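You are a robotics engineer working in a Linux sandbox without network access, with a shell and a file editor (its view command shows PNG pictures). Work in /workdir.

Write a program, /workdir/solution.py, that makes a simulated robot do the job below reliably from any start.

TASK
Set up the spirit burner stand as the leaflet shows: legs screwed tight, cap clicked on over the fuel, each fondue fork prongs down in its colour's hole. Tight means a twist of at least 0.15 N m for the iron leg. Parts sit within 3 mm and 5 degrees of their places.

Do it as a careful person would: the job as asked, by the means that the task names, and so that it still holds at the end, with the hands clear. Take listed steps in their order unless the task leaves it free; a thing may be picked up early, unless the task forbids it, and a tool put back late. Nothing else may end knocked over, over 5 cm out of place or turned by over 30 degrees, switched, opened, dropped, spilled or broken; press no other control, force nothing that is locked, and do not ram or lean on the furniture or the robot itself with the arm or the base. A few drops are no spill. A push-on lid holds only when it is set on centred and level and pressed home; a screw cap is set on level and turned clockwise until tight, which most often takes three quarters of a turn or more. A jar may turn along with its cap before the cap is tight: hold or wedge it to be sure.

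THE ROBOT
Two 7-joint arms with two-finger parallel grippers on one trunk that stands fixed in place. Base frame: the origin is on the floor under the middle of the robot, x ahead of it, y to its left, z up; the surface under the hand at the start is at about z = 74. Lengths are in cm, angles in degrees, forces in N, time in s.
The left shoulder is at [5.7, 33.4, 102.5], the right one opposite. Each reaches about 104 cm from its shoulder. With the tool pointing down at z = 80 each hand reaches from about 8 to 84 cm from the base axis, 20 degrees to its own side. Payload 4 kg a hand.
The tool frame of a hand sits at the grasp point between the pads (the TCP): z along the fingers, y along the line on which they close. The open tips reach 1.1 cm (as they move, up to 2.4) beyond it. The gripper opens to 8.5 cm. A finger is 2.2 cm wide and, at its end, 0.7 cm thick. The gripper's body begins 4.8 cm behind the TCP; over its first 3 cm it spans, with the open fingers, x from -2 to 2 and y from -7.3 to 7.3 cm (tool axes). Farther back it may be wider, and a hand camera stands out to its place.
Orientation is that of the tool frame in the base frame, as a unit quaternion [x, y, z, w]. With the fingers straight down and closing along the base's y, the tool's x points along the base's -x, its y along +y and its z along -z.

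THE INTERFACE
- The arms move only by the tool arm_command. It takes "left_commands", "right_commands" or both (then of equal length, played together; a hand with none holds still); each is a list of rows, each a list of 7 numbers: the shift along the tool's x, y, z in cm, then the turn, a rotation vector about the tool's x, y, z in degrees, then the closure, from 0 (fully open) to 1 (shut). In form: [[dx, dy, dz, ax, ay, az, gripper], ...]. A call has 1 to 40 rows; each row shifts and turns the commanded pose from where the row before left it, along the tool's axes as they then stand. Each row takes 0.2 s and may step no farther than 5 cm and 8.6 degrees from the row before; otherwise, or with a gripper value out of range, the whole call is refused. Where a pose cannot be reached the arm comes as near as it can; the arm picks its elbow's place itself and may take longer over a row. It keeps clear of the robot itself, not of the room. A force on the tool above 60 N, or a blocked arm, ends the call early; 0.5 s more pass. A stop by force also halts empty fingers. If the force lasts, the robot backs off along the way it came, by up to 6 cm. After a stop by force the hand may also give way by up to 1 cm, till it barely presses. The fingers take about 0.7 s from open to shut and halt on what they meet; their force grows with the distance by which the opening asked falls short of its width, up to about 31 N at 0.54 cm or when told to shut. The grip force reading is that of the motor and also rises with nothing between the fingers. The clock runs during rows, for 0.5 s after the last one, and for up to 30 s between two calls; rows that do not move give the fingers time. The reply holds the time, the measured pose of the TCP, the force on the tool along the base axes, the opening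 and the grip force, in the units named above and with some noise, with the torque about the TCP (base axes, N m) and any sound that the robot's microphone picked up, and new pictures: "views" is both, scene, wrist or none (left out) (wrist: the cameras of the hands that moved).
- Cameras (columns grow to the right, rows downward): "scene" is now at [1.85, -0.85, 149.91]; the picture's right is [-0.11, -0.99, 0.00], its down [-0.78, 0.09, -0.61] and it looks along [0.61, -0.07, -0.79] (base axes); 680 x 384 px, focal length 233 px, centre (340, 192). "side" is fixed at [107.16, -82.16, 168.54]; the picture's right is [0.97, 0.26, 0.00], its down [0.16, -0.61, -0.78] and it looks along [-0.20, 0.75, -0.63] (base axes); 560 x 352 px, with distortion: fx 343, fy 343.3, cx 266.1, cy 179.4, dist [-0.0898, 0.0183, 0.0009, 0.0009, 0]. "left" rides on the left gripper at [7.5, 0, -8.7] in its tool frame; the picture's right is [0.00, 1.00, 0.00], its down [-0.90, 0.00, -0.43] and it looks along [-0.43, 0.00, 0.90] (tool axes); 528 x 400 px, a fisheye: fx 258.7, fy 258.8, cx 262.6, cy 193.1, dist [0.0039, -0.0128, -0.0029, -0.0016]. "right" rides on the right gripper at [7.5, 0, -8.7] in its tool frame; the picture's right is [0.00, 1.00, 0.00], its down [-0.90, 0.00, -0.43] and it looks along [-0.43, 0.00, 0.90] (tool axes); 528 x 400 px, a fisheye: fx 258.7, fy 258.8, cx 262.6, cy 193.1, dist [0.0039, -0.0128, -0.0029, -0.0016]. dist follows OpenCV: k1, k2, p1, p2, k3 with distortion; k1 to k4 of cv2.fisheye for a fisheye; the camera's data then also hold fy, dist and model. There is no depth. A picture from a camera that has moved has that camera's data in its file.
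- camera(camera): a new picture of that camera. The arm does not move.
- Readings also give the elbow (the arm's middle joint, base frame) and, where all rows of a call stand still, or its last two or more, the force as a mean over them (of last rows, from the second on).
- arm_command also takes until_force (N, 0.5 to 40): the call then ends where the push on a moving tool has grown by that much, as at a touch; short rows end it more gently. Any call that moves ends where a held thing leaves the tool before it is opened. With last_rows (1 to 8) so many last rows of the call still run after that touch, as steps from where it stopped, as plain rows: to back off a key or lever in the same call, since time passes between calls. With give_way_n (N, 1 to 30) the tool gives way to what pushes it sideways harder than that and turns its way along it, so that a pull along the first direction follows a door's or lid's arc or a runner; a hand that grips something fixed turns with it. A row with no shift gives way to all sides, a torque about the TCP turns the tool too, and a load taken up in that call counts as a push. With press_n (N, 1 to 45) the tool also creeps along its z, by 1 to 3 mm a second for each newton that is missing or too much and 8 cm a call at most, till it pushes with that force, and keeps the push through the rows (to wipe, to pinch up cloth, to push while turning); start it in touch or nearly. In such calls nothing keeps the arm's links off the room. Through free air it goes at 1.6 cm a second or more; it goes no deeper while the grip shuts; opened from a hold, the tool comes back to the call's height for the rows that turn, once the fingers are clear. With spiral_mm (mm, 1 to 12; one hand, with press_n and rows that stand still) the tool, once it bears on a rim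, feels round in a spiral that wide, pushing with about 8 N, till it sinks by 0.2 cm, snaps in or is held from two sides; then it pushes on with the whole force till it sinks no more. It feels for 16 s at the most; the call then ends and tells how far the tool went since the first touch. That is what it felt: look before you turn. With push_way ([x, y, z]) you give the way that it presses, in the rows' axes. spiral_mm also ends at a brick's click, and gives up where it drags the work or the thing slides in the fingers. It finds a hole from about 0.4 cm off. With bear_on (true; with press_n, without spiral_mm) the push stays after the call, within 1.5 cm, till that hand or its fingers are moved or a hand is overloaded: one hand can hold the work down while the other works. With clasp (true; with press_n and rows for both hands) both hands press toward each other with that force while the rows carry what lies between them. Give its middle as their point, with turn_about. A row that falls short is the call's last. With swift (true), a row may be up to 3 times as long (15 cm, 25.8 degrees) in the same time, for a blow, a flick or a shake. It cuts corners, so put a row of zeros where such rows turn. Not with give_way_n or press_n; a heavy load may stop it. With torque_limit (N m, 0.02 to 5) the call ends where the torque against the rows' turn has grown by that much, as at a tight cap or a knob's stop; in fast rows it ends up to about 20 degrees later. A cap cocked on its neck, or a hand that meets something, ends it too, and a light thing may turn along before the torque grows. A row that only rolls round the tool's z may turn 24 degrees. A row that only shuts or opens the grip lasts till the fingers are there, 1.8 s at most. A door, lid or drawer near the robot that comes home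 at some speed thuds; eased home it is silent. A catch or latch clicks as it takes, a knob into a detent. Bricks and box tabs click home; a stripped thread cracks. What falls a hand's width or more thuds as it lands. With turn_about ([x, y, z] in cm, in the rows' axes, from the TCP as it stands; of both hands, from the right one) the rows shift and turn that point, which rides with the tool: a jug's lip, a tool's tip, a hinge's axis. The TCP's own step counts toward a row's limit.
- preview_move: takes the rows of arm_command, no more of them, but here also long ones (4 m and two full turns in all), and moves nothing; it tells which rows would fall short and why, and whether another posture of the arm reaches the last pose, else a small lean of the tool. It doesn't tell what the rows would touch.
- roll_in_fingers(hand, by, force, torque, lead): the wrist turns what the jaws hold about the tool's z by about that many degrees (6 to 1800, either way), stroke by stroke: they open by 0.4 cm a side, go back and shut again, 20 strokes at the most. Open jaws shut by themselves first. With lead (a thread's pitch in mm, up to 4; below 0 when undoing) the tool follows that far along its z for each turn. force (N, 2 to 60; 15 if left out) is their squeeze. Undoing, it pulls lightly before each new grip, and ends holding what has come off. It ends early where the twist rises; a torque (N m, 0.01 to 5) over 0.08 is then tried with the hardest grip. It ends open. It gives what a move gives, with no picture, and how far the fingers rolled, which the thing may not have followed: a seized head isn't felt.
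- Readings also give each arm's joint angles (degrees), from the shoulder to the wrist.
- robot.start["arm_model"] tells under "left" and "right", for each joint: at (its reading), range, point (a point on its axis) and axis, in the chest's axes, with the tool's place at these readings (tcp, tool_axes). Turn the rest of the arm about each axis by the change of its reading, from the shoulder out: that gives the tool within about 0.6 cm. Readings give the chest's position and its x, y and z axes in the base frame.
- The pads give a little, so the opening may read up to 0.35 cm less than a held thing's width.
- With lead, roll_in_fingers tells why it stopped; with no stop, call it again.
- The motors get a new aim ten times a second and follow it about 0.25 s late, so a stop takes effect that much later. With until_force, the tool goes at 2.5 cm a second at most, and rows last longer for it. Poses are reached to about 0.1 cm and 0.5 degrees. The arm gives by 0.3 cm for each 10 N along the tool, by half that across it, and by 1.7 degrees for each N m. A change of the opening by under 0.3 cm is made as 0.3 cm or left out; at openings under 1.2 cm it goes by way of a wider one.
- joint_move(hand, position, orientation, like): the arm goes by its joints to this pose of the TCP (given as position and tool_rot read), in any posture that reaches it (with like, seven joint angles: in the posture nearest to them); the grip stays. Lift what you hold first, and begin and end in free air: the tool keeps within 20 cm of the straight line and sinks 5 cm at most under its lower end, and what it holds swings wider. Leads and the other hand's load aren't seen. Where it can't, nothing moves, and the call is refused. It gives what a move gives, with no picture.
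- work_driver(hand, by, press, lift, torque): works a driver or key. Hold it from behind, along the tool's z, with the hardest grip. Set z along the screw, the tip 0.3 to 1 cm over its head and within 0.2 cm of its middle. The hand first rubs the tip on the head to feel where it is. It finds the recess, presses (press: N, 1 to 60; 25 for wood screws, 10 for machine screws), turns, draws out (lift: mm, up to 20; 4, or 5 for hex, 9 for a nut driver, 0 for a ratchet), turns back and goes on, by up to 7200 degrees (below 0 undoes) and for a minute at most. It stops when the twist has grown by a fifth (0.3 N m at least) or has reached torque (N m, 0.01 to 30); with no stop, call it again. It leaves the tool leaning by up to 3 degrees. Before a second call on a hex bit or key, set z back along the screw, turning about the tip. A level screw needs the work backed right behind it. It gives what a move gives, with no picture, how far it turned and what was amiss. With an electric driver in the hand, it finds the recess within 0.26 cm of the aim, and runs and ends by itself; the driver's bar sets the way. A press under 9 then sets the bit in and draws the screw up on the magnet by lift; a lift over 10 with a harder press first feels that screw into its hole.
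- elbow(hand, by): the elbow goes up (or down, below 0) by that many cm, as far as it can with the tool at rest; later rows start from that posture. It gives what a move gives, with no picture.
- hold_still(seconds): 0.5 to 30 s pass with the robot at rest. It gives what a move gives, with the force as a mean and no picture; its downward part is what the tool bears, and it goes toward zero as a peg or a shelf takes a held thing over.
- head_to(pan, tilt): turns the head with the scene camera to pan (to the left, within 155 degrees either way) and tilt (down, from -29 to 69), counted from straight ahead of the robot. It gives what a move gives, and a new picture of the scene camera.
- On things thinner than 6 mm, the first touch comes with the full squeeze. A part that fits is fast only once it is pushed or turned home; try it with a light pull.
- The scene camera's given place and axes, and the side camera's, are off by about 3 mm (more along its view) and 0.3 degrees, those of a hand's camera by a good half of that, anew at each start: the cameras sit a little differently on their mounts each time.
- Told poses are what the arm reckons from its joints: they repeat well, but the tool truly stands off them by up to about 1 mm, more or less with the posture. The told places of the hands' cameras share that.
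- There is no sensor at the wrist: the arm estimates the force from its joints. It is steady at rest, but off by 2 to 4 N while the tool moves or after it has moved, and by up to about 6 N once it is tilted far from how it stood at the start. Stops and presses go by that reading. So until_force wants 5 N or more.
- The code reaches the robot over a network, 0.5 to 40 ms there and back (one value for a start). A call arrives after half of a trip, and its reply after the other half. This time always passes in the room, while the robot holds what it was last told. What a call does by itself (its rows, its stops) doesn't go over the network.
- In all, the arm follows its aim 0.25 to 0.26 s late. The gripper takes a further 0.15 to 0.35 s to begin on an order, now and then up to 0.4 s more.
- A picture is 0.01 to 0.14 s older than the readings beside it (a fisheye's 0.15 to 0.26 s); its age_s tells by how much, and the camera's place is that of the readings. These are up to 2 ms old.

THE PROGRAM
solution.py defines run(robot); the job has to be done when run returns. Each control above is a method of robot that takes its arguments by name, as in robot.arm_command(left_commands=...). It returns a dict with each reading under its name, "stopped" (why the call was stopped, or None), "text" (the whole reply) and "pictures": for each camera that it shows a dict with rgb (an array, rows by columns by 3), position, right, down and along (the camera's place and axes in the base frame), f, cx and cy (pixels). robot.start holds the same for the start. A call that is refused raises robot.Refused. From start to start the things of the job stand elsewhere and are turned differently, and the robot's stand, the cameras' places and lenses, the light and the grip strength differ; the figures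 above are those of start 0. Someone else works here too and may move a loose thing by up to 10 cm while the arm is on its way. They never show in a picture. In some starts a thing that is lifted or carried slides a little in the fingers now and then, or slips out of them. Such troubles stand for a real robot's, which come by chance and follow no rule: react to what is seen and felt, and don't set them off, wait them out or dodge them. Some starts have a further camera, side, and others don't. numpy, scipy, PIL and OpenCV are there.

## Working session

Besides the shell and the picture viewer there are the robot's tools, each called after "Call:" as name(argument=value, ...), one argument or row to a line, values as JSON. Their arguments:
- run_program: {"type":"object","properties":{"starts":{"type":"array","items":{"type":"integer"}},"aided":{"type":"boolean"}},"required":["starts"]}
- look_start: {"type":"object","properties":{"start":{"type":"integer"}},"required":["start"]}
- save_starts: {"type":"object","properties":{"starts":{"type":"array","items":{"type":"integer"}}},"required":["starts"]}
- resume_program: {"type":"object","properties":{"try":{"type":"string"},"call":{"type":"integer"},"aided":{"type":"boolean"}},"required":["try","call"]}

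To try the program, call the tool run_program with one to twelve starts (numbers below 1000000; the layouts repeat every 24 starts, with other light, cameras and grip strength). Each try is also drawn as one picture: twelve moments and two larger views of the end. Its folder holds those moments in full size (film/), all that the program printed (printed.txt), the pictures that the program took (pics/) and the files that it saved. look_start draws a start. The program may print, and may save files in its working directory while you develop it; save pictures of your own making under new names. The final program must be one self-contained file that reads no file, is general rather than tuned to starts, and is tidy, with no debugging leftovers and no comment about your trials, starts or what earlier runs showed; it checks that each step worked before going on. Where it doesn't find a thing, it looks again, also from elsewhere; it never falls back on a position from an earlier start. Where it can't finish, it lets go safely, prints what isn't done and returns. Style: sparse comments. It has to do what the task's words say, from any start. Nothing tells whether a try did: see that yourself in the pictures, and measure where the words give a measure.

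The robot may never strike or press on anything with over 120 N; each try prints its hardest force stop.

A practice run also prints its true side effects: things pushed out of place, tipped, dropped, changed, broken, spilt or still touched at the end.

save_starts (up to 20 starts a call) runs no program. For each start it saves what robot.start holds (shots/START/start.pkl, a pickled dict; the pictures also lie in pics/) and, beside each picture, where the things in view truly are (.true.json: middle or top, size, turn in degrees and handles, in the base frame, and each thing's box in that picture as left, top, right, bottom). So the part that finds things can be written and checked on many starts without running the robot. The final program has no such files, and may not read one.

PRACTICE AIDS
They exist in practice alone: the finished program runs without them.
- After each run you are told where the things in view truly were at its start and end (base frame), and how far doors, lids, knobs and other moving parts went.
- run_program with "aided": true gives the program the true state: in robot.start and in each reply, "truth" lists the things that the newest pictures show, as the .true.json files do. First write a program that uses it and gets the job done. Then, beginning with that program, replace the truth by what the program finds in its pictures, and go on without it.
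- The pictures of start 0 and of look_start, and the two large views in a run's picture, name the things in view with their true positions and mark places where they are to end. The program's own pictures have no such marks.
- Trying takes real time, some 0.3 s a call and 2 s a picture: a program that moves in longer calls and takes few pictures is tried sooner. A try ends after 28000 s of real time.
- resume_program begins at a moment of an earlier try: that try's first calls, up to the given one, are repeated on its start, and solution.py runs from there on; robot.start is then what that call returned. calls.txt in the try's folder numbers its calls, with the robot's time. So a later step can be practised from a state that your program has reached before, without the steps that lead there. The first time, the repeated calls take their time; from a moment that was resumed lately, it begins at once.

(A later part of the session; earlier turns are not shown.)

```bash
cd /workdir && cat src/h_sight.py src/j_finder.py
```

```text
BALL = unit(box_edges([-1, -1, -1], [1, 1, 1], 3))
WIDE, NARROW = (20, 12, 7, 4, 2.5), (6, 3.5, 2.5, 2)
ASLANT = vec(0, 0, 0.7, 6, 6, 0)
PLAIN = 0.55


def best_of(fits):
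    return max(fits, key=lambda fit: fit.score * min(1, fit.count / 90))


def at_level(thing, pose, eye, height):
    """The pose moved along the line of sight till the thing's pivot is at this height."""
    sight = eye - pose @ thing.pivot
    return pose + sight * (height - eye[2] + sight[2]) / sight[2]


class Sight:
    """Keeps the world's poses in line with the pictures."""

    def __init__(self, world, arms=()):
        self.world, self.arms = world, arms

    def painted(self, view, skip=()):
        """The view's paints, with the arms and the things not skipped blanked out."""
        view = copy.copy(view)
        view.free = view.free.copy()
        for arm in self.arms:
            if view.tool is None or norm(arm.pose.p - view.tool.p) > 5:
                for *centre, radius in arm.spheres():
                    if (centre - view.pose.p) @ view.pose.z > radius + 3:
                        view.hide(centre + radius * BALL, 1)
        for thing in self.world.known(skip):
            self.blank(view, thing)
        points = lattice(np.arange(28, 92, 1.5), np.arange(-57, 58, 1.5), [TABLE])
        points = points[self.world.room(points[:, None], 0.0, [self.world.leaflet]) > 1]
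        pixels = view.project(points)
        near = view.sees(pixels) & (norm(points - view.pose.p) < 1.6 * (view.pose.p[2] - TABLE))
        colours = view.sample(view.rgb, pixels)[near]
        return Painted(view, np.median(colours if len(colours) > 20 else view.rgb[view.free > 0], 0))

    def blank(self, view, thing):
        world = self.world
        opaque = {world.board: [Board.block], world.leaflet: [Leaflet.sheet, Leaflet.foot], world.rest: []}
        for solid in opaque.get(thing, thing.solids):
            points = thing.pose @ solid.skin()
            points = points[unit(points - view.pose.p) @ view.pose.z > 0.25]
            if len(points) > 2:
                view.hide(points, 0)

    def matches(self, thing, painted, low, high, count, least):
        view, found = painted.view, [match for look in thing.looks for match in painted.search(look, low, high, count)]
        poses = [level for score, pose in sorted(found, key=lambda match: -match[0]) if score > least
                 for level in self.levels(thing, thing.turned_right(pose, view), view.pose.p)]
        twins = [other for other in self.world.known([thing]) if type(other) is type(thing) is Leg]
        return [pose for pose in poses if not any(leg.is_at(pose) for leg in twins)]

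    def levels(self, thing, pose, eye):
        """A pose found as if on the table, raised along the line of sight where it may lie on something."""
        for base in (self.world.board, self.world.rest):
            if base.pose is not None and isinstance(thing, Part):
                plate = base.solids[0]
                raised = at_level(thing, pose, eye, (pose @ thing.pivot)[2] + 2 * plate.half[2])
                local = (base.pose @ plate.frame).inverse()
                overlap = [(plate.half - np.abs(local @ level @ thing.skin))[:, :2].min(1).max()
                           for level in (pose, raised)]
                if max(overlap) > 0:
                    return [raised] if min(overlap) > 2 else [pose, raised]
        return [pose]

    def find_table(self, view):
        """Bounds the table top by the stretch in which most is wood, along x and along y."""
        world, painted = self.world, self.painted(view)
        xs, ys = (np.arange(world.low[i], world.high[i]) for i in (0, 1))
        wood = view.sample(painted.map("wood"), view.project(lattice(xs, ys, [TABLE]))).reshape(len(ys), len(xs))
        shares = wood[np.abs(ys) < 45].mean(0), wood[:, np.abs(xs - 60) < 30].mean(1)
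        for i, (places, share) in enumerate(zip((xs, ys), shares)):
            total = np.cumsum(share - 0.3)
            last = np.argmax(total - np.minimum.accumulate(total))
            world.low[i], world.high[i] = places[np.argmin(total[:last + 1])], places[last]

    def leaflet_in(self, view):
        """How plainly the leaflet shows, by its paints and its edges together, and where."""
        world, leaflet = self.world, self.world.leaflet
        painted = self.painted(view, world.things)

        def rated(start):
            fit = self.fit(leaflet, [view], start, leaflet.slack, WIDE[1:])
            paints = max(painted.agreement(look.patches, fit.pose.p[None], fit.pose.R[None])[0]
                         for look in leaflet.looks)
            return fit.score * paints, flat(at_height(fit.pose.p, TABLE), fit.pose.yaw)

        found = [rated(leaflet.pose)] if leaflet.pose else []
        if not found or found[0][0] < PLAIN:
            found += [rated(pose) for look in leaflet.looks
                      for _, pose in painted.search(look, world.low, world.high + 5 * X[:2], 6)]
        return max(found, key=lambda pair: pair[0])

    def survey(self, view, wanted=None, least=0.55):
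        """Looks for the loose things in a wide view; those that are not where they were become unsure."""
        world = self.world
        order = [world.board, world.pot, world.ring, world.rest, *world.forks,
                 world.cup, world.cap, world.tin, *world.legs]
        loose = [thing for thing in order if thing.home is None and thing in (wanted or order)]
        painted = self.painted(view, loose)
        for thing in sorted(loose, key=lambda thing: not thing.sure):
            if thing.pose is not None and painted.near(thing.look_for(thing.pose), thing.pose) > 0.42:
                self.blank(painted.view, thing)
                continue
            high = np.minimum(world.high - 2, [100, 90])
            poses = [pose for pose in self.matches(thing, painted, world.low + 2, high, 4, least)
                     if not any(thing.alike(pose, other) for other in thing.refuted)]
            if thing.sure:
                thing.sure, thing.hints = False, poses[:2]
            elif poses:
                world.put(thing, poses[0])
                self.blank(painted.view, thing)

    def fit(self, thing, views, pose, slack, reaches, frame=None, skip=()):
        return Fit(views, thing.outline, pose, slack, reaches, frame or Pose(pose @ thing.pivot),
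                   lambda points, eye: self.world.in_sight(points, eye, [thing, *skip]),
                   0.7 if isinstance(thing, Fork) and not slack[2] else 0.2)

    def refined(self, thing, view, pose, slack, reaches):
        fit = self.fit(thing, [view], pose, slack, reaches)
        pose = thing.turned_right(fit.pose, view) if isinstance(thing, Ring) else fit.pose
        fit = self.fit(thing, [view], pose, slack, NARROW)
        fit.score *= self.world.on_table(fit.pose @ thing.pivot[None], 2)
        return fit

    def gap(self, part, pose):
        return self.world.room((pose @ part.skin)[None], 0.0, [part])[0]

    def askew(self, part, view, pose):
        """Poses in which a part may lie aslant on something beside this one."""
        if self.gap(part, pose) > 1.5:
            return []
        point = pose @ part.pivot
        ray = (view.pose.p - point) / (view.pose.p - point)[2]
        return [pose.about(point, turn(heading(way), tilt)) + ray * rise
                for way, tilt in ((0, 0), *((way, 14) for way in range(0, 360, 60))) for rise in (-1, 0, 1)]

    def tumbled(self, leg, view, reach):
        """Poses in which a leg may lean on something, going by the brass and iron that show."""
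        painted = self.painted(view, [leg, *(part for part in self.world.parts if isinstance(part, (Round, Ring)))])
        look, middle, eye, found = Leg.looks[0], leg.centre[:2], view.pose.p, []
        for _, spot in painted.search(Leg.glint, middle - reach, middle + reach):
            ray = unit(spot.p - eye)
            level = unit(np.cross(ray, UP + 0.01))
            sides = np.array([turn(ray, degrees) @ level for degrees in range(0, 360, 6)])
            for slope, height in itertools.product(heading(np.arange(-60, 61, 12)), TABLE + np.arange(1.5, 9)):
                axes = slope[0] * np.cross(ray, sides) + slope[1] * ray
                R = np.stack([np.cross(sides, axes), sides, axes], -1)
                feet = eye + ray * (height - eye[2]) / ray[2] - Leg.collar * axes
                score = painted.agreement(look.keys + look.patches, feet, R)
                found.append((score.max(), Pose(feet[np.argmax(score)], R[np.argmax(score)])))
        return [pose for score, pose in sorted(found, key=lambda match: -match[0])[:20] if score > 0.4]

    def lying_on(self, part, view, best, guess, reach):
        """The fit of a part that rests aslant on something, if that is plainly better than the best level one."""
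        places = [best.pose] if best.score > 0.5 else [guess] if part.is_at(guess) else [guess, part.pose]
        starts = [start for place in places for start in self.askew(part, view, place)]
        starts += self.tumbled(part, view, reach) if isinstance(part, Leg) else []
        fits = [self.refined(part, view, pose, part.slack + ASLANT, WIDE[1:]) for pose in starts]
        fits = [fit for fit in fits if fit.score > 0.65 and fit.matched > 1.2 * best.matched
                and (fit.pose @ part.skin)[:, 2].min() > TABLE - 0.4]
        return max(fits, key=lambda fit: fit.matched, default=best)

    def flattened(self, part, view, best):
        """The level fit in place of a slanting one, unless it is plainly worse."""
        pose, eye = part.levelled(part.nearest(best.pose)), view.pose.p
        if between(pose.z, best.pose.z) < 0.5:
            return best
        best = self.refined(part, view, part.nearest(best.pose), part.slack, NARROW)
        pose = at_level(part, pose, eye, (part.look_for(pose).stance @ part.pivot)[2])
        level = best_of([self.refined(part, view, start, part.slack, WIDE[1:])
                         for start in self.levels(part, pose, eye)])
        return level if level.matched > 0.86 * best.matched else best

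    def traced(self, part, painted, poses, slack):
        """The best fit of a round part within 2.4 cm of any of the poses, sought by its edges."""
        view, steps, found = painted.view, np.arange(-2.4, 2.5, 0.3), []
        shifts = lattice(steps, steps, [0])
        for pose in poses:
            edges = moved(part.outline(pose.inverse() @ view.pose.p)[::3], pose)
            merits = (view.contrast(edges, shifts) - 0.4).sum(1)
            found.append((merits.max(), pose + shifts[np.argmax(merits)]))
        starts = [pose for _, pose in sorted(found, key=lambda match: -match[0])[:16]]
        starts += [pose.about(pose @ part.middle, turn(UP, 180)) for pose in starts if abs(pose.z[2]) < 0.1]
        fits = [self.refined(part, view, pose, slack, WIDE[2:]) for pose in starts]
        return max(fits, key=lambda fit: (part.fills(fit.pose, painted), fit.merit))

    def overturned(self, part, view, reach):
        """The best fit of a round part in any level stance or, if that is poor, leaning on something."""
        painted, tiles = self.painted(view, [part]), np.arange(2.5 - reach, reach, 5)
        poses = [flat(spot, yaw) @ (look.stance + -look.pivot * [1, 1, 0])
                 for look in part.looks for spot in part.centre * [1, 1, 0] + lattice(tiles, tiles, [0])
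                 for yaw in (range(0, 360, 15) if abs(look.stance.z[2]) < 0.7 else [0])]
        poses = [level for pose in poses for level in self.levels(part, pose, view.pose.p)]
        best = self.traced(part, painted, poses, part.slack)
        if best.score < 0.8 and part.upset:
            other = self.traced(part, painted, part.propped(best.pose @ part.middle), part.slack + ASLANT)
            best = other if other.merit > best.merit + 15 else best
        return best

    def by_handle(self, pot, view, pose, slack):
        """The fit with the handle where its paint shows or, if it does not, where it was."""
        yaw = pot.handle_in(pose, self.painted(view, self.world.things))
        if yaw is None:
            return self.refined(pot, view, pose @ flat([0, 0, 0], (pose.inverse() @ pot.pose).yaw), slack, NARROW)
        # The gleam along the handle passes for an edge.
        fits = [self.refined(pot, view, pose @ flat([0, 0, 0], yaw + off), slack, NARROW) for off in (0, 4, -4)]
        return max(fits, key=lambda fit: fit.merit + 6 * (fit is fits[0]))

    def bedded(self, fork, view, best):
        """A fork may lie on a rest that has been overlooked or, once it has fallen, with its shaft on an edge."""
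        def lying_at(height, slant):
            pose = at_level(fork, fork.levelled(best.pose), view.pose.p, TABLE + height)
            pose = pose.about(pose @ fork.pivot, turn(unit(np.cross(UP, pose.z)), slant))
            return self.refined(fork, view, pose, fork.slack + ASLANT / 4 * bool(slant), WIDE[1:])

        if (best.pose @ fork.pivot)[2] < TABLE + 1:
            best = max(best, lying_at(2.1, 0), key=lambda fit: fit.score + 0.06 * (fit is best))
        raised = (best.pose @ fork.pivot)[2] > TABLE + 1.5
        if fork.has_fallen and raised and best.score < 0.75 and self.gap(fork, best.pose) < 1.5:
            fits = [lying_at(1.2, slant) for slant in (3, 6, 9)]
            best = max(best, *fits, key=lambda fit: fit.score - 0.05 * (fit is best))
        return best

    def leaning(self, fork, view):
        """The best fit of a fork that leans on the rim of its hole."""
        rim = Pose(self.world.board.pose @ Board.holes[fork.colour])
        upright = Pose(rim.p - 5 * UP, align(fork.pose.z, UP) @ fork.pose.R)
        starts = [upright.about(rim.p, turn(np.cross(UP, way), 4)) + 0.25 * way
                  for way in heading(np.arange(0, 360, 45))]
        return best_of([self.fit(fork, [view], start, [0.08, 0.08, 0.05, 3, 3, 8], WIDE[1:], rim) for start in starts])

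    def nearby(self, thing, view, reach):
        """The best fit at the known place or, failing that, within reach of it."""
        slack = thing.slack + ASLANT / 2 * (between(thing.pose.z, thing.levelled(thing.pose).z) > 2)
        best = self.refined(thing, view, thing.pose, slack, NARROW if thing.sure else WIDE)
        starts = [thing.pose]
        if best.score < (0.7 if thing.sure else 0.9) and reach and not thing.upset:
            middle, painted = (thing.pose @ thing.pivot)[:2], self.painted(view, [thing])
            starts = self.matches(thing, painted, middle - reach, middle + reach, 1, 0.3)[:4] or starts
            best = best_of([best, *(self.refined(thing, view, pose, thing.slack, WIDE) for pose in starts)])
        if (best.score < 0.7 or thing.upset) and reach and isinstance(thing, Round):
            other = self.overturned(thing, view, 5 if thing.sure and best.score > 0.7 else reach)
            best = other if other.merit > best.merit + 15 * thing.sure else best
        if isinstance(thing, Fork) and not thing.sure:
            best = self.refined(thing, view, thing.turned_right(best.pose, view), slack, WIDE[2:])
        if best.score < 0.8 and reach and isinstance(thing, Leg) and best.pose.z[2] < 0.7:
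            best = best_of([best, self.refined(thing, view, thing.spun(best.pose), thing.slack, WIDE[1:])])
        if best.score < 0.5 and not thing.sure:
            best = best_of([best, *(self.refined(thing, view, thing.pose + shift, thing.slack, WIDE[1:])
                                    for shift in 1.2 * heading(np.arange(0, 360, 60)))])
        if isinstance(thing, Pot):
            best = self.by_handle(thing, view, best.pose, slack)
        if not reach or not isinstance(thing, Part):
            return best
        if best.score < 0.7 or isinstance(thing, Leg) and self.gap(thing, best.pose) < -0.5:
            best = self.lying_on(thing, view, best, starts[0], reach)
        best = self.flattened(thing, view, best)
        return self.bedded(thing, view, best) if isinstance(thing, Fork) else best

    def locate(self, thing, view, reach=13):
        """Finds a thing near its known place in a hand's view; tells whether it did."""
        world, stands = self.world, isinstance(thing, Fork) and thing.stands
        fit = self.leaning(thing, view) if stands else self.nearby(thing, view, reach)
        fitted = [leg for leg in world.legs if leg.home and leg is not thing and isinstance(thing, Leg)]
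        if thing.upset and reach and (fit.score < 0.6 or not thing.fills(fit.pose, self.painted(view, [thing]))):
            return False
        on_trust = thing.sure and reach
        if thing is world.pot and not thing.has_handle(fit.pose, self.painted(view, world.things), on_trust):
            return False
        if fit.score < 0.5 or fit.count < 45 or any(leg.is_at(fit.pose) for leg in fitted):
            return False
        world.put(thing, thing.nearest(fit.pose))
        thing.sure = True
        return True


class Finder:
    """Moves the head and the hands so as to see things."""

    def __init__(self, link, world, arms, sight, chooser):
        self.link, self.world, self.arms, self.sight, self.chooser = link, world, arms, sight, chooser

    def head_view(self, pan=0, tilt=52):
        for arm in self.arms:
            arm.park()
        self.link.call("head_to", pan=pan, tilt=tilt)
        return View(self.link.call("camera", camera="scene")["pictures"]["scene"])

    def view_from(self, arm, joints):
        arm.other.park()
        if arm.opening < 8.45:
            arm.grip(8.5)
        arm.travel(joints)
        return arm.look()

    def inspect(self, thing, looks=2, reach=13):
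        """Looks at the thing's place from close by; tells whether it is there."""
        used = []
        for _ in range(looks):
            arm, joints = self.chooser.viewpoint(thing, used)
            if arm is None:
                break
            view = self.view_from(arm, joints)
            used.append(view.pose.p)
            if self.sight.locate(thing, view, reach):
                return True
        return False

    def wide_views(self):
        """Views of the table, first by the head and then by the hands."""
        for pan, tilt in ((0, 52), (25, 48), (-25, 48)):
            yield self.head_view(pan, tilt)
        for x, y in ((50, 42), (78, 38), (78, 0), (52, 0), (50, -42), (78, -38)):
            tools = [aimed_at(vec(x, y, TABLE), 42, yaw, tilt) for yaw in range(0, 360, 30) for tilt in (-25, -5, 15)]
            arm, joints = self.chooser.best_posture(tools, [between(tool.R @ MOUNT.z, -UP) / 15 for tool in tools])
            if arm is not None:
                yield self.view_from(arm, joints)

    def confirm(self, thing):
        """Checks the thing's supposed places one after the other."""
        guesses = ([thing.pose] if thing.pose is not None else []) + thing.hints
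        thing.hints = []
        for guess in guesses:
            self.world.put(thing, guess)
            if self.inspect(thing):
                return True
            thing.refuted.append(guess)
        thing.pose = None
        return False

    def seek(self, thing):
        """Looks all over the table for a thing; tells whether it is found."""
        for least in (0.55, 0.4):
            thing.refuted = []
            for view in self.wide_views():
                self.sight.survey(view, [thing], least)
                if self.confirm(thing):
                    return True
        return False

    def find(self, thing):
        if not (thing.sure or self.confirm(thing) or self.seek(thing)):
            raise Failed(f"the {thing.name} is nowhere to be seen")

    def find_leaflet(self):
        """Looks with the hands too unless the head sees it plainly; takes the sighting that the views bear out best."""
        leaflet, views, found = self.world.leaflet, [], []
        for view in self.wide_views():
            views.append(view)
            found.append(self.sight.leaflet_in(view))
            if found[-1][0] > PLAIN and view.tool is None:
                break
        scores = [score * self.sight.fit(leaflet, views, pose, leaflet.slack, NARROW).score for score, pose in found]
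        leaflet.pose = found[np.argmax(scores)][1]

    def refresh(self):
        """Looks over the table, closely at whatever is not where it was, and everywhere for what is missing."""
        view = self.head_view()
        score, pose = self.sight.leaflet_in(view)
        if score > PLAIN:
            self.world.leaflet.pose = pose
        self.sight.survey(view)
        unsure = [thing for thing in self.world.known([self.world.leaflet, self.world.rest]) if not thing.sure]
        for thing in sorted(unsure, key=lambda thing: thing.centre[1]):
            self.confirm(thing)
        for thing in [self.world.board, *self.world.parts]:
            if thing.pose is None:
                self.seek(thing)
```

```bash
cd /workdir && cat src/i_choice.py src/k_handler.py
```

```text
HOVER, LIFT = 8.0, 4.0
HANDY = vec(54, 0, TABLE)


def distinct(poses):
    """The different poses, and which of them each given one is."""
    keys = np.round([np.r_[pose.p * 5, pose.R.ravel() * 20] + 0.317 for pose in poses])
    _, first, which = np.unique(keys, axis=0, return_index=True, return_inverse=True)
    return [poses[i] for i in first], which.ravel()


def aimed_at(point, distance, yaw, tilt):
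    """The tool pose whose camera sees the point from that far."""
    R = tool_axes(yaw, tilt)
    return Pose(point - R @ (MOUNT @ (distance * unit([0, -0.1, 1]))), R)


class Transfer:
    """An arm, its hold and grip on the part, the goal, the postures above both ends and a way between them."""
    drop, way = 0.0, ()

    def __init__(self, cost, arm, hold, grip, goal, above_part, above_goal):
        self.cost, self.arm, self.hold, self.grip, self.goal = cost, arm, hold, grip, goal
        self.above_part, self.above_goal = above_part, above_goal

    @property
    def height(self):
        return max(self.arm.planner.pose(q).p[2] for q in self.way) - TABLE

    def distance(self, other):
        return joint_distance(self.above_part, other.above_part) + joint_distance(self.above_goal, other.above_goal)


class Goal:
    """Poses for a part, the height from which it is lowered there, and whether the hand twirls it."""

    def __init__(self, poses, rise=LIFT, twirl=False, costs=0.0):
        self.poses, self.rise, self.twirl, self.costs = poses, rise, twirl, np.reshape(costs, (-1, 1))


class Chooser:
    """Chooses arms, grips, viewpoints and free spots."""

    def __init__(self, world, arms):
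        self.world, self.arms = world, arms

    def rate(self, arm, poses, grips, run, hands, skip, near):
        tools, which = distinct([pose @ grip for pose in poses for grip in grips])
        others = arm.other.spheres(arm.other.planner.parked)
        cost, joints = arm.planner.postures([run(tool) for tool in tools], hands, others, near, skip)
        return cost[which].reshape(len(poses), -1), joints[which].reshape(len(poses), -1, 7)

    def skipped(self, part):
        if part is self.world.board:
            return [Board.plate, Board.seat]
        return [part, self.world.rest] if isinstance(part, Fork) else [part]

    def grip_costs(self, part, hold):
        """Grips like those that have failed cost more."""
        return hold.costs + [sum(norm(grip.twist_to(bad)) < 25 for bad in part.spoilt) ** 2 / 2 for grip in hold.grips]

    def picks(self, arm, part, poses, hold):
        """The cost of taking the part from each pose by each grip, and the posture above it."""
        jaws = hand_spheres(hold.gape)
        cost, joints = self.rate(arm, poses, hold.grips,
                                 lambda tool: [tool.back(HOVER), tool.back(3), tool, tool + LIFT * UP],
                                 [(jaws, 0.8), *[(jaws, 0.2)] * 3], self.skipped(part), arm.joints)
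        return cost + self.grip_costs(part, hold), joints

    def puts(self, arm, part, goal, hold, grips, near):
        """The cost of setting the part down in each pose by each grip, and the posture above it."""
        jaws = low = hand_spheres(min(hold.width + part.play, hold.gape))
        if goal.twirl:
            low = np.concatenate([np.c_[jaws[:, :3] @ turn(UP, a), jaws[:, 3]] for a in range(0, 360, 30)])
        cost, joints = self.rate(arm, goal.poses, grips,
                                 lambda tool: [tool + goal.rise * UP, tool, tool.back(HOVER - 2)],
                                 [(jaws, 0.6), (low, 0.15), (jaws, 0.3)], [part], near)
        return cost + goal.costs, joints

    def transfer(self, part, goal, fine):
        """The best way to take the part to the goal, or None."""
        plans = []
        for arm, hold in itertools.product(self.arms, part.holds(part.pose, fine)):
            (first,), (starts,) = self.picks(arm, part, [part.pose], hold)
            first = first + 0.7 * (not arm.other.is_parked)
            good = [i for i in np.argsort(first)[:max(24, 1500 // len(goal.poses))] if np.isfinite(first[i])]
            if not good:
                continue
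            second, ends = self.puts(arm, part, goal, hold, [hold.grips[i] for i in good], starts[good[0]])
            flips = starts[good, 5] * ends[..., 5] < 0
            total = first[good] + second + joint_distance(starts[good], ends) / 120 + 2 * flips
            plans += [Transfer(total[i, j], arm, hold, hold.grips[good[j]], goal.poses[i], starts[good[j]], ends[i, j])
                      for i, j in np.argwhere(np.isfinite(total))]
        for _ in range(4):
            if not plans:
                break
            plan = min(plans, key=lambda plan: plan.cost)
            arm = plan.arm
            lifted = arm.planner.like(part.pose @ plan.grip + LIFT * UP, plan.above_part)
            load, others = Load(part, plan.grip.inverse(), plan.hold), arm.other.spheres(arm.other.planner.parked)
            plan.way = Roadmap(arm.planner, lifted, plan.above_goal, plan.hold.width, load, others).route(arm.rng)
            if plan.way:
                return plan
            plans = [other for other in plans if other.arm is not arm or other.distance(plan) > 50]
        return None

    def regrip(self, part):
        """The best way to take hold of a part where it is, or None."""
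        plans = []
        for arm, hold in itertools.product(self.arms, part.holds(part.pose, True)):
            (costs,), (joints,) = self.picks(arm, part, [part.pose], hold)
            plans += [Transfer(cost + 0.7 * (not arm.other.is_parked), arm, hold, grip, part.pose, above, above)
                      for cost, grip, above in zip(costs, hold.grips, joints) if np.isfinite(cost)]
        return min(plans, key=lambda plan: plan.cost, default=None)

    def onward(self, part, poses, goal):
        """The cost of going on from each pose to the goal; with no goal, that of a fine hold alone."""
        level = [lying(pose.p, bearing(pose.z)) if pose.z[2] < 0.7 else pose for pose in poses]
        (hold,), totals = part.holds(level[0], True), []
        for arm in self.arms:
            ends = self.puts(arm, part, goal, hold, hold.grips, arm.planner.parked)[0].min(0) if goal else 0
            totals.append((self.picks(arm, part, level, hold)[0] + ends).min(1))
        return np.min(totals, 0)

    def spots(self, part, stances, keep_out=None):
        """Sets of free poses on the table, the handiest first."""
        world = self.world
        spots = lattice(np.arange(34, 78, 3.0), np.arange(-45, 46, 3.0), [TABLE])
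        spots = spots[world.room(spots[:, None] + UP, 0.0, [part]) >= 4]
        rank = norm((spots - HANDY) * [1.5, 1, 1]) + 0.5 * norm(spots - part.centre)
        rank += sum(30 * (norm(spots - place) < 10) for place in world.cluttered)
        while len(spots) and np.isfinite(rank.min()):
            spot = spots[np.argmin(rank)]
            rank[np.argmin(rank)] = np.inf
            poses = stances(spot)
            points = np.array([pose @ part.skin for pose in poses])
            free = world.room(points, 0.0, [part]) > 2.5
            free &= world.on_table(points, 4)
            if world.rest.pose is not None:
                # Its place is known only roughly.
                free &= Rest.solids[0].distance(world.rest.pose, points).min(-1) > 5
            if keep_out is not None:
                free &= keep_out(points) > 2.5
            if free.any():
                rank[norm(spots - spot) < 5] = np.inf
                yield [pose for pose, good in zip(poses, free) if good]

    def staging(self, part, stances, fine, goal=None, keep_out=None):
        """The best way to take the part to a free spot from which the goal is in reach, or None."""
        if not any(np.isfinite(self.picks(arm, part, [part.pose], hold)[0]).any()
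                   for arm in self.arms for hold in part.holds(part.pose, fine)):
            return None
        found = []
        for poses in itertools.islice(self.spots(part, stances, keep_out), 30):
            costs = self.onward(part, poses, goal)
            good = np.flatnonzero(np.isfinite(costs))
            plan = self.transfer(part, Goal([poses[i] for i in good], costs=costs[good]), fine) if len(good) else None
            found += [plan] if plan else []
            if len(found) == 3:
                break
        return min(found, key=lambda plan: plan.cost + plan.height / 8, default=None)

    def way_down(self, arm):
        """A way to lay the held part on a free spot, as low as the fingers allow, or None."""
        part, hold, grip = arm.load.part, arm.load.hold, arm.load.in_tool.inverse()
        spots = list(itertools.islice(self.spots(part, lambda spot: part.laid(spot) + part.stood(spot)), 15))
        for drop, poses in itertools.product((0, 0.6, 1.2), spots):
            costs, ends = self.puts(arm, part, Goal([pose + drop * UP for pose in poses]), hold, [grip], arm.joints)
            if np.isfinite(costs.min()):
                plan = Transfer(costs.min(), arm, hold, grip, poses[np.argmin(costs)], None, ends[np.argmin(costs), 0])
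                plan.drop = drop
                return plan
        return None

    def stretch(self, board_pose):
        """How far an arm must stretch to turn a leg on the farthest stud."""
        wrists = board_pose @ Board.studs + 45 * UP
        return np.min([norm(wrists - arm.planner.chain.points[1]) for arm in self.arms], 0).max()

    def board_sweep(self, shift):
        """A measure of how near sets of points are to the board's way."""
        poses = [self.world.board.pose + part * shift for part in np.linspace(0, 1, 9)]
        return lambda points: np.min([Board.plate.distance(pose, points * [1, 1, 0] + (TABLE + 1) * UP).min(-1)
                                      for pose in poses], 0)

    def board_shift(self):
        """The handiest shift that brings all studs within reach, and the parts in its way."""
        world, options = self.world, []
        loose = [thing for thing in world.known([world.board]) if thing.home is None]
        for length, way in itertools.product(range(2, 25), range(100, 261, 10)):
            shift = length * heading(way)
            edge = (world.board.pose + shift) @ world.board.skin
            if self.stretch(world.board.pose + shift) < 71 and (edge[:, :2] > world.low + 1).all():
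                gap = self.board_sweep(shift)
                hit = [thing for thing in loose if gap(thing.pose @ thing.skin) < 1.2]
                if all(isinstance(thing, Part) for thing in hit):
                    options.append((length + 8 * len(hit), shift, hit))
        if not options:
            raise Failed("there is no room to bring the board nearer")
        return min(options, key=lambda option: option[0])[1:]

    def drag(self, shift):
        """The best way to take the board by its seat and slide it."""
        board, options = self.world.board, []
        (hold,) = board.holds(board.pose, False)
        jaws = hand_spheres(hold.gape)
        for arm in self.arms:
            (costs,), (joints,) = self.rate(
                arm, [board.pose], hold.grips,
                lambda tool: [tool.back(HOVER), tool, tool + shift, tool.back(HOVER) + shift],
                [(jaws, 0.5)] * 4, self.skipped(board), arm.joints)
            costs = costs + self.grip_costs(board, hold)
            best = np.argmin(costs)
            options.append(Transfer(costs[best], arm, hold, hold.grips[best], board.pose + shift, joints[best], None))
        plan = min(options, key=lambda option: option.cost)
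        if not np.isfinite(plan.cost):
            raise Failed("no hand reaches the board")
        return plan

    def viewpoint(self, thing, used):
        """An arm and a posture for a close look at the thing, away from the eyes used before."""
        point = thing.pose @ thing.pivot
        tools = [aimed_at(point, 19 + 0.6 * thing.radius, yaw, tilt)
                 for yaw in range(0, 360, 30) for tilt in (-25, -5, 15, 35)]
        eyes = np.array([tool @ MOUNT.p for tool in tools])
        skin = thing.pose @ thing.skin[::max(1, len(thing.skin) // 30)] + 0.3 * UP
        costs = np.array([abs(between(eye - point, UP) - thing.slant) / 20
                          + 5 * (1 - self.world.in_sight(skin, eye, [thing]).mean())
                          + sum(4 * np.exp(-norm(eye - other) / 8) for other in used) for eye in eyes])
        if thing is self.world.pot:
            # The fingers would hide its handle.
            costs += [2 * (between(tool.R[:, 0], thing.pose.R[:, 0]) > 100) for tool in tools]
        if isinstance(thing, Fork) and not thing.stands:
            # Across the picture it shows whichever way it points.
            costs += [2 * abs(tool.R[:, 0] @ thing.pose.z) for tool in tools]
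        return self.best_posture(tools, costs)

    def best_posture(self, tools, costs):
        options, hands = [], [(hand_spheres(8.5), 2.5)]
        for arm in self.arms:
            (cost,), (joints,) = self.rate(arm, [HERE], tools, lambda tool: [tool], hands, (), arm.joints)
            cost = cost + costs + 0.7 * (not arm.other.is_parked)
            options.append((cost.min(), arm, joints[np.argmin(cost)]))
        cost, arm, joints = min(options, key=lambda option: option[0])
        return (arm, joints) if np.isfinite(cost) else (None, None)


class Handler:
    """Picks parts up, carries them and sets them down."""

    def __init__(self, world, sight, chooser):
        self.world, self.sight, self.chooser = world, sight, chooser

    def reach_for(self, part, plan):
        """Brings the open fingers around the part, looking on the way if it is loose."""
        arm = plan.arm
        arm.other.park()
        arm.grip(plan.hold.gape)
        arm.travel(plan.above_part)
        planned, jaws = part.pose @ plan.grip, hand_spheres(plan.hold.gape)
        for distance in (3.5, 0.0, None):
            found = part.home or self.sight.locate(part, arm.look(), 0 if distance is None else 13)
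            if not found and distance is not None:
                part.sure = False
                raise Failed(f"the {part.name} is not where it was")
            tool = part.pose @ plan.grip
            room = arm.planner.hand_room(tool.p[None], tool.R[None], jaws, self.chooser.skipped(part))[0][0]
            if norm(tool.p - planned.p) > 0.4 + 0.4 * (distance or 0) or norm(tool.twist_to(planned)) > 8 or room < 0:
                raise Failed(f"the {part.name} has moved")
            planned = tool
            if distance is not None and arm.line(tool.back(distance), 0.8, until_force=9):
                part.sure = False
                raise Failed(f"the fingers met something at the {part.name}")
        arm.settle(planned)

    def grasp(self, part, plan):
        arm = plan.arm
        part.spoilt.append(plan.grip)
        self.reach_for(part, plan)
        arm.grip(0)
        if abs(arm.opening - plan.hold.width) > 0.4 or arm.opening < 0.18:
            part.sure = False
            raise Failed(f"the fingers missed the {part.name}")
        part.spoilt.pop()

    def take(self, part, plan):
        self.grasp(part, plan)
        part.upset &= bool(part.pose.z[2] < 0.7)
        part.home, plan.arm.load = None, Load(part, plan.grip.inverse(), plan.hold)

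    def pick(self, part, plan):
        arm = plan.arm
        self.take(part, plan)
        arm.line(arm.pose + LIFT * UP, 1.0)
        view = arm.look()
        self.check_load(arm, view)
        if isinstance(part, Fork) and part.is_reversed(part.pose, view):
            arm.load.in_tool = part.spun(arm.load.in_tool)
            raise Failed(f"the {part.name} is held the wrong way round")

    def check_load(self, arm, view):
        """Measures how the part lies in the fingers, where it slides mostly downward, a fork lengthwise."""
        load = arm.load
        part, before, across = load.part, view.tool @ load.in_tool, view.tool.R[:, 1]
        level = unit(np.cross(across, -UP))
        axes = before.R if isinstance(part, Fork) else np.c_[level, across, np.cross(level, across)]
        pads = Pose(view.tool.back(0.8 - finger_tip(arm.opening)).p, axes)
        before = part.trued(before, view, pads)
        fit = self.sight.fit(part, [view], before, part.steady, NARROW, pads)
        for drop in (0, 0.8, 1.6, 3.2, -0.8, -1.6) if fit.score < 0.85 else ():
            slid = self.sight.fit(part, [view], before + drop * pads.z, part.sliding, WIDE, pads)
            fit = slid if slid.score > fit.score + 0.12 else fit
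            if fit.score > 0.7:
                break
        seen = part.trued(fit.pose if fit.score > 0.4 else before, view, pads)
        load.in_tool = view.tool.inverse() @ seen
        part.pose = arm.pose @ load.in_tool

    def bring_to(self, arm, pose):
        """Moves the held part straight to this pose, stopping at a touch."""
        return arm.line(pose @ arm.load.in_tool.inverse(), 1.0, until_force=9)

    def lower(self, arm, pose, entry):
        """Lowers the held part till it bears on something; returns how far above the pose that is."""
        tool, above = pose @ arm.load.in_tool.inverse(), (entry + 0.3) * UP
        if not (self.bring_to(arm, pose + above) or arm.settle(tool + above)):
            arm.line(tool + -0.6 * UP, 0.14, until_force=6)
        return arm.load.part.pose.p[2] - pose.p[2]

    def feel(self, arm):
        """Feels round for the seat; tells whether the part sank in or is held from two sides."""
        down = arm.pose.R.T @ -UP
        reply = arm.rows(np.zeros((8, 6)), press_n=7, spiral_mm=3, push_way=down.tolist())
        return "held from two sides" in reply["text"]

    def let_go(self, arm):
        load = arm.load
        arm.release(min(load.hold.width + load.part.play, load.hold.gape))
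        arm.line(arm.pose.back(HOVER - 2), 1.5)

    def set_down(self, plan):
        arm, part = plan.arm, plan.arm.load.part
        arm.travel(plan.above_goal, plan.way)
        self.check_load(arm, arm.look())
        if self.lower(arm, plan.goal + plan.drop * UP, 0.3) > 0.8:
            self.world.cluttered.append(part.centre)
            raise Failed(f"the {part.name} met something on the way down")
        self.let_go(arm)
        part.pose = plan.goal
        part.sure = self.sight.locate(part, arm.look())

    def move(self, part, plan):
        """Takes the part to a place on the table."""
        self.pick(part, plan)
        self.set_down(plan)

    def put_aside(self, arm):
        """Lays the held part on a free spot or, failing that, on whatever is under it."""
        part = arm.load.part
        arm.line(arm.pose + 5 * UP, 1.0, until_force=12)
        self.check_load(arm, arm.look())
        plan = self.chooser.way_down(arm)
        try:
            if plan:
                self.set_down(plan)
        finally:
            if arm.load:
                arm.line(Pose(at_height(arm.pose.p, TABLE), arm.pose.R), 0.4, until_force=6)
                self.let_go(arm)
                part.dropped()

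    def drag(self, plan):
        arm, board = plan.arm, self.world.board
        shift = plan.goal.p - board.pose.p
        self.grasp(board, plan)
        start = arm.pose
        arm.line(start + shift, 0.5, until_force=25)
        self.world.put(board, board.pose + (arm.pose.p - start.p) * [1, 1, 0])
        arm.grip(plan.hold.gape)
        arm.line(arm.pose.back(HOVER), 1.5)
        board.sure = False
        self.sight.locate(board, arm.look())
```

```bash
cd /workdir && sed -n 1,330p src/e_parts.py
```

```text
BLUISH, REDDISH, ORANGE = vec(-1, 0, 1), vec(1, -1.25, 0), vec(1, -0.5, -1)
TINTS = {"red": vec(0.6, -1, 0), "yellow": vec(0.3, 0.4, -1), "green": vec(-1, 1, 0), "blue": vec(-1, 0, 1)}


def lying(p, yaw):
    return Pose(p, turn(UP, yaw) @ turn(Y, 90))


def pinch(point, yaw, tilt, width, floor):
    """The tool pose whose fingers close over the point and reach down to the floor height."""
    lean = np.sin(np.radians(tilt))
    tips = at_height(point, floor + 1.1 * abs(lean)) + 0.9 * lean * heading(yaw)
    return Pose(tips, tool_axes(yaw, tilt)).back(finger_tip(width))


def lying_grasps(point, yaw, width, depth, fine):
    """Grasps across a part whose top points to yaw; the fine ones lean so that it can be stood up."""
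    return [(pinch(point, yaw + 180 * side, tilt * (2 * side - 1), width, point[2] - depth), abs(tilt - 40 * fine) / 30)
            for tilt in ((45, 35, 25) if fine else range(-45, 46, 15)) for side in (0, 1)]


class Hold:
    """Grips, in a part's frame, on a place of this width; the fingers open to gape around it."""

    def __init__(self, pose, width, gape, grasps):
        self.width, self.gape = width, gape
        self.grips = [pose.inverse() @ tool for tool, _ in grasps]
        self.costs = np.array([cost for _, cost in grasps])


class Thing:
    """Something on the table. Its origin is the middle of its foot; symmetry is a turn that leaves it the same."""
    solids, looks, symmetry = (), (), 360
    pivot, slant, slack = vec(0, 0, 0), 8, vec(0.8, 0.8, 0, 0, 0, 6)

    def __init__(self, name):
        self.name, self.pose, self.home = name, None, None
        self.sure, self.upset = False, False
        self.hints, self.refuted, self.spoilt = [], [], []
        self.skin = np.concatenate([solid.skin() for solid in self.solids])
        self.middle = (self.skin.min(0) + self.skin.max(0)) / 2
        self.radius = norm(self.skin - self.middle).max()

    @property
    def centre(self):
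        return self.pose @ self.middle

    def look_for(self, pose):
        return min(self.looks, key=lambda look: abs(look.stance.z[2] - pose.z[2]))

    def alike(self, a, b):
        """Whether two roughly found poses agree."""
        look = self.look_for(a)
        pivot, level = look.stance.inverse() @ look.pivot, look.stance.R[0]
        turned = wrap(bearing(a.R @ level) - bearing(b.R @ level), look.period)
        return norm(a @ pivot - b @ pivot) < 3 and abs(turned) < 20 and abs(a.z[2] - b.z[2]) < 0.5

    def is_at(self, pose):
        return self.pose is not None and self.alike(pose, self.pose)

    def turned_right(self, pose, view):
        return pose

    def nearest(self, pose):
        """The same place, unrolled if it lies, else turned as near to the known pose as the symmetry allows."""
        if abs(pose.z[2]) < 0.7:
            return Pose(pose.p, turn(UP, bearing(pose.z)) @ turn(Y, between(pose.z, UP)))
        if self.pose.z[2] * np.sign(pose.z[2]) < 0.7:
            return pose
        return pose @ flat([0, 0, 0], self.symmetry * round((pose.inverse() @ self.pose).yaw / self.symmetry))

    def holds(self, pose, fine):
        """A fine hold is one that serves to fit the part, any other only to move it."""
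        pose = self.levelled(pose)
        return [Hold(pose, self.width, self.gape, self.grasps(pose, fine))]

    def levelled(self, pose):
        return pose.about(pose @ self.pivot, align(pose.z, pose.z * (UP if abs(pose.z[2]) > 0.7 else [1, 1, 0])))


class Board(Thing):
    """Its origin lies under the burner's seat, its x points to the fork block."""
    plate = Solid([-9.93, -9.45, 0], [17.45, 9.45, 2], bevel=0.15)
    block = Solid([12.5, -8.2, 2], [16.5, 8.2, 7])
    seat = drum(3.05, 2, 2.7)
    studs = 6.4 * heading(vec(90, 210, 330)) + 2 * UP
    solids = (plate, block, seat, *(drum(0.235, 2, 2.8, stud[:2]) for stud in studs))
    holes = {colour: vec(14.5, 4 * i - 6, 7.05) for i, colour in enumerate(TINTS)}
    width, gape, play, pivot = 6.1, 8.4, 2.0, vec(5, 0, 2)
    discs = [patch(colour, around(0.8, 7, 6, hole[:2])) for colour, hole in holes.items()]
    border = [patch("cork", lattice([-9.1, -5, 0, 5], [-8.6, 8.6], [2])),
              patch("wood", np.r_[lattice([-9, -4, 1, 6], [-11.8, 11.8], [1]), lattice([-12.3], [-8, 0, 8], [1])])]
    looks = [Look([patch("cork", np.r_[around(4.5, 2), around(8.3, 2, 20)])], discs[2:] + border, turn=5, step=1.0),
             Look(discs[:1], discs[1:] + 3 * border[:1] + border[1:], pivot=holes["red"], turn=6)]

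    def outline(self, eye):
        low = [self.plate.outline(eye, DARK, 1.0), self.seat.outline(eye, (DARK, BLUISH)),
               wall(circle(2.58, 2.7, (DARK, BLUISH), count=48, inward=True), 0.7, eye),
               *(stud.outline(eye, (BRIGHT, BLUISH)) for stud in self.solids[3:])]
        discs = [circle(1.35, 7.05, TINTS[colour], hole[:2], 24) for colour, hole in self.holes.items()]
        holes = [circle(0.47, 7.05, DARK, hole[:2], 12) for hole in self.holes.values()]
        return np.concatenate([unhidden(np.concatenate(low), eye, [self.block]), *discs, *holes])

    def grasps(self, pose, fine):
        """On the seat, which is so low that leaning fingers must bite with their lower corners."""
        found = []
        for yaw, tilt in itertools.product(range(0, 360, 15), (0, 12, -12, 24, -24, 36, -36)):
            point = pose.p + (0.7 * np.sign(tilt) - tilt / 90) * heading(yaw)
            found.append((pinch(point, yaw, tilt, self.width, pose.p[2] + 2.1), abs(tilt) / 30))
        return found


class Leaflet(Thing):
    """Its origin is the middle of the sheet's lower edge, its x points to the reader."""
    lean = turn(Y, -30)
    sheet, foot = Solid([-0.2, -21, 0], [0.15, 21, 30.5], R=lean), Solid([-19.3, -21, 0], [0, 21, 0.3])
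    solids = (sheet, foot, Solid([-19.3, -21, 0], [-7, 21, 12]))
    pivot, slack = vec(-5, 0, 0), vec(2, 2, 0.5, 0.5, 0.5, 6)
    across, high, deep = np.linspace(-18, 18, 7), np.linspace(3, 27, 6), np.linspace(-17, -4, 5)
    front = [rim(lattice([0], across, [0]), lean @ UP), rim(lattice([0], across, [30.5]) @ lean.T, lean @ -UP),
             rim(lattice([0], [21], high) @ lean.T, -Y), rim(lattice([0], [-21], high) @ lean.T, Y),
             patch("grey", lattice([0], across, [2, 5, 10]) @ lean.T)]
    left, right = lattice(deep, [21], [0]), lattice(deep, [-21], [0])
    rear = [rim(lattice([-19.3], across, [0]), X), rim(left, -Y), rim(right, Y), rim(left, -Y, 14), rim(right, Y, 14),
            patch("card", [-19, 0, 0], -X),
            *(patch("ground", lattice(np.linspace(-18, 6, 7), [side], [0])) for side in (-24, 24))]
    looks = [Look([], front, turn=8, step=2.0), Look([], rear, turn=8, step=2.0)]

    def outline(self, eye):
        return np.r_[self.sheet.outline(eye, (BRIGHT, BLUISH), 1.5),
                     unhidden(self.foot.outline(eye, (DARK, BLUISH), 1), eye, [self.sheet])]


class Rest(Thing):
    solids = (Solid([-8.5, -8.5, 0], [8.5, 8.5, 1.55]),)
    looks = [Look([patch("pine", np.r_[around(3, 0.6, 8), around(6, 0.6)])],
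                  [patch("pine", lattice([-7, -3.5, 0, 3.5, 7], [-8, -4.2, 0, 4.2, 8], [0.6])),
                   patch("wood", np.r_[lattice([-10, 10], [-8, -4.2, 0, 4.2, 8], [0.3]),
                                       lattice([-8, -4, 0, 4, 8], [-10, 10], [0.3])])], period=90, step=1.0)]


class Part(Thing):
    """A thing to be fitted. Steady and sliding say how far it may shift and turn between the fingers."""
    symmetry, play, tolerance = 0.1, 1.6, 0.4
    steady, sliding = vec(0.015, 0.05, 0.1, 0.2, 0.15, 0.2), vec(0.15, 0.1, 0.8, 0.5, 8, 0.5)

    def laid(self, spot):
        """The poses in which it may be put down at a spot on the table."""
        return self.stood(spot)

    def stood(self, spot):
        return [flat(spot, yaw) for yaw in range(0, 360, 30)]

    def dropped(self):
        self.sure = False

    def trued(self, pose, view, pads):
        return pose

    def places(self, goal):
        return [goal @ flat([0, 0, 0], yaw) for yaw in range(0, 360, max(15, self.symmetry))]


class Round(Part):
    """A drum. If it falls over, it is righted by quarter turns."""
    grip_floor, slant = 0.3, 30

    @property
    def height(self):
        return 2 * self.middle[2]

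    @property
    def looks(self):
        """Upright and, once it has been dropped, as a blob on its side or on its head."""
        looks = [self.upright]
        for stance in (lying([0, 0, TABLE + self.width / 2], 0), Pose([0, 0, TABLE + self.height], DOWN)) * self.upset:
            inside, outside = (stance.inverse() @ (stance @ self.middle + around(radius, 0)) for radius in (0.9, 4.4))
            looks.append(Look([patch(self.paint, inside), patch("ground", outside)], stance=stance, pivot=self.middle))
        return looks

    def outline(self, eye):
        """The drum, with what shows on the face that is toward the eye."""
        body, z = self.solids[0], np.clip(eye[2], 0, self.height)
        rim = circle(body.half[0], z, self.tones, count=54)
        face = [rim[facing(rim, eye) > 0], *self.marks(eye)] if abs(eye[2] - z) > 0.15 * norm(eye) else []
        return np.concatenate([body.outline(eye, self.tones), *face])

    def fills(self, pose, painted):
        """Whether it is upright or its paint shows within its outline."""
        pixels = painted.view.project(pose @ (0.3 * self.middle + 0.7 * self.skin))
        seen = painted.view.sees(pixels)
        return pose.z[2] > 0.7 or painted.shown(self.paint, pixels) @ seen > 0.4 * seen.sum()

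    def propped(self, point):
        """Slanting poses in which it touches the table under a point."""
        turns = [turn(UP, yaw) @ turn(Y, tilt)
                 for tilt in (20, 35, 50, 65, 115, 130, 145, 160) for yaw in range(0, 360, 20)]
        return [Pose(at_height(point - R @ self.middle, TABLE - (self.skin @ R[2]).min()), R) for R in turns]

    def dropped(self):
        self.sure, self.upset, self.pose = False, True, flat(at_height(self.centre, TABLE))
        self.hints = [self.pose]

    def laid(self, spot):
        if self.pose.z[2] > 0.7:
            return self.stood(spot)
        rolls = range(0, 360, 30) if self.pose.z[2] < -0.7 else [0]
        return [lying(spot + self.width / 2 * UP, yaw) @ flat([0, 0, 0], roll)
                for yaw in range(0, 360, 30) for roll in rolls]

    def holds(self, pose, fine):
        """On its side it can also be moved by its faces."""
        if fine or abs(pose.z[2]) > 0.7:
            return super().holds(pose, fine)
        pose = self.levelled(pose)
        middle, yaw = pose @ self.middle, bearing(pose.z)
        grasps = [(pinch(middle, yaw + side, tilt, self.height, middle[2] - 1.2), 1 + abs(tilt) / 30)
                  for tilt in range(-45, 46, 15) for side in (90, -90)]
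        return [*super().holds(pose, fine), Hold(pose, self.height, self.height + 2.2, grasps)]

    def grasps(self, pose, fine):
        if pose.z[2] < -0.7:
            return [(pinch(pose.p, pose.yaw + yaw, tilt, self.width, pose.p[2] - self.height + 0.3), 0)
                    for yaw in range(0, 360, 30) for tilt in (45, -45)]
        if pose.z[2] < 0.7:
            return lying_grasps(pose @ (1.7 * UP), bearing(pose.z), self.width, 1.4, fine)
        tilts = (0, 12, -12) if fine else (0, 12, -12, 24, -24, 36, -36, 45, -45)
        floor = pose.p[2] + (self.grip_floor if fine else 0.3)
        return [(pinch(pose.p, yaw, tilt, self.width, floor), abs(tilt) / (8 if fine else 30))
                for yaw in range(0, 360, 15) for tilt in tilts]


class Cup(Round):
    solids, paint, tones = (drum(2.5, 0, 2.35),), "copper", (REDDISH, BRIGHT, DARK)
    width, gape, grip_floor, pivot = 4.9, 7.2, 0.95, 2 * UP
    upright = Look([patch("copper", np.r_[around(2, 2.4), around(1, 2.4, 6)]), patch("ground", around(4.3, 1.2, 16))])

    def marks(self, eye):
        return [circle(2.16, 2.35, self.tones, count=48)] if eye[2] > 0 else []

    def fills(self, pose, painted):
        """The empty seat has much the same outline."""
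        copper = painted.agreement(self.upright.keys[:1], pose.p[None], pose.R[None])[0]
        return copper > 0.22 if pose.z[2] > 0.7 else super().fills(pose, painted)


class Tin(Round):
    solids, paint, tones = (drum(2.05, 0, 2.8),), "steel", (BLUISH, BRIGHT, DARK)
    width, gape, grip_floor, pivot = 4.1, 6.4, 1.5, 2.8 * UP
    upright = Look([patch("gel", np.r_[around(1.4, 2.8), around(0.6, 2.8, 4)]), patch("ground", around(4, 2, 16))])
    gel = circle(1.85, 2.8, BLUISH, count=84)

    def marks(self, eye):
        return [self.gel] if eye[2] > 0 else []

    def outline(self, eye):
        """Its wall mirrors the table, so the gel alone serves where it shows well."""
        return self.gel if eye[2] - self.height > 0.6 * norm(eye[:2]) else super().outline(eye)


class Cap(Round):
    solids, paint, tones = (drum(2.85, 0, 2.2),), "steel", (BLUISH, BRIGHT, DARK)
    width, gape, pivot = 5.7, 7.8, 2.2 * UP
    upright = Look([patch("grey", around(2.3, 2.2, 16)), patch("hole", around(0.25, 2.2, 3)),
                    patch("ground", around(4.4, 1.4, 16))])

    def marks(self, eye):
        if eye[2] < 0:
            return [circle(2.55, 0, self.tones, count=48)]
        return [wall(circle(0.755, 2.2, self.tones, count=24, inward=True), 0.27, eye)]


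class Ring(Part):
    solids = (drum(7.8, 0, 0.82), drum(5.6, 0.82, 1.5))
    width, gape, symmetry = 4.05, 6.2, 120
    steady, sliding = vec(0.05, 0.1, 0.1, 1.5, 0.5, 0.5), vec(0.3, 0.15, 0.5, 6, 6, 3)
    looks = [Look([patch("iron", np.r_[around(7.2, 1, 24), around(4.5, 1, 16)]), patch("ground", around(2.3, 0.5)),
                   patch("ground", around(9, 0.5, 24))], step=1.0)]
    track = np.array([around(6.4 + off, 0.82, 720) for off in np.arange(-8, 9) * 0.1])

    def outline(self, eye):
        return np.r_[self.solids[0].outline(eye, (DARK, BLUISH), 0.5),
                     wall(circle(3.75, 0.82, (DARK, BLUISH), count=48, inward=True), 0.82, eye)]

    def turned_right(self, pose, view):
        """The pose turned so that its holes lie where they show, lighter or darker than the iron."""
        pixels, sight = view.project(pose @ self.track), view.pose.p - pose @ self.track[8]
        strip = view.sample(view.rgb, pixels)
        iron = ndimage.median_filter(strip, (1, 61, 1), mode="wrap")
        odd = np.tanh(8 * norm(strip - iron) / (iron.mean(2) + 25))
        away = norm(self.track[:, :31] - self.track[8, 15])
        hole, border = away < 0.45, np.abs(away - 0.65) < 0.15
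        match = ndimage.correlate(odd, hole / hole.sum() - border / border.sum(), mode="wrap")[8]
        seen = ndimage.minimum_filter1d(view.sees(pixels).all(0), 21, mode="wrap")
        size = (seen * (sight @ pose.z) ** 2 / norm(sight) ** 4).reshape(3, 240)
        plain = (match.reshape(3, 240) * size).sum(0) / np.maximum(size.sum(0), size.max() / 2 + 1e-9)
        if plain.max() < 0.22:
            return pose
        near = np.argmax(plain) + np.arange(-4, 5)
        return pose @ flat([0, 0, 0], wrap(np.average(near, weights=np.exp(20 * plain[near % 240])) / 2 - 90, 120))

    def trued(self, pose, view, pads):
        return self.turned_right(pose, view)

    def grasps(self, pose, fine):
        """Across the flat, with one of the holes under the camera."""
        found, tilts = [], (0, 12, -12, 24, -24)
        for hole, side, off, tilt in itertools.product((90, 210, 330), (1, -1), (60, 45, 75, 30), tilts):
            way = pose.yaw + hole + side * off
            tool = pinch(pose.p + 5.78 * heading(way), way + 90 * side, tilt, self.width, pose.p[2] + 0.12)
            found.append((tool, abs(tilt) / (8 if fine else 30) + abs(off - 60) / 40))
        return found


class Pot(Part):
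    """Its x points along the handle."""
    solids = (drum(6.42, 0, 6.2), Solid([6, -1.2, 3.7], [13.4, 1.2, 6.8]))
    width, gape, symmetry, pivot = 0.55, 3.4, 360, 6 * UP
    steady, sliding = vec(0.05, 0.1, 0.1, 2, 0.5, 1), vec(0.3, 0.15, 0.6, 6, 8, 4)
    looks = [Look([patch("orange", around(6.17, 6.2, 24)), patch("cream", np.r_[around(5, 6.2), around(2.5, 6.2, 6)]),
                   patch("orange", around(6.3, 4, 24), around(1, -0.25, 24))],
                  [patch("orange", lattice([9, 10, 11, 12, 12.8], [-0.6, 0.6], [5.4]))], turn=8, step=0.8)]
    sweep = np.array([around(radius, 3.86 + radius / 8, 360) for radius in (7.5, 8.5, 9.5, 10.5)])

    def outline(self, eye):
        root, end = vec(7.5, 0, 4.83), vec(12.8, 0, 5.5)
        aside = unit(np.cross(end - root, eye - root))
        handle = np.concatenate([segment(root + 0.98 * out, end + 1.19 * out, out, ORANGE, 0.3)
```

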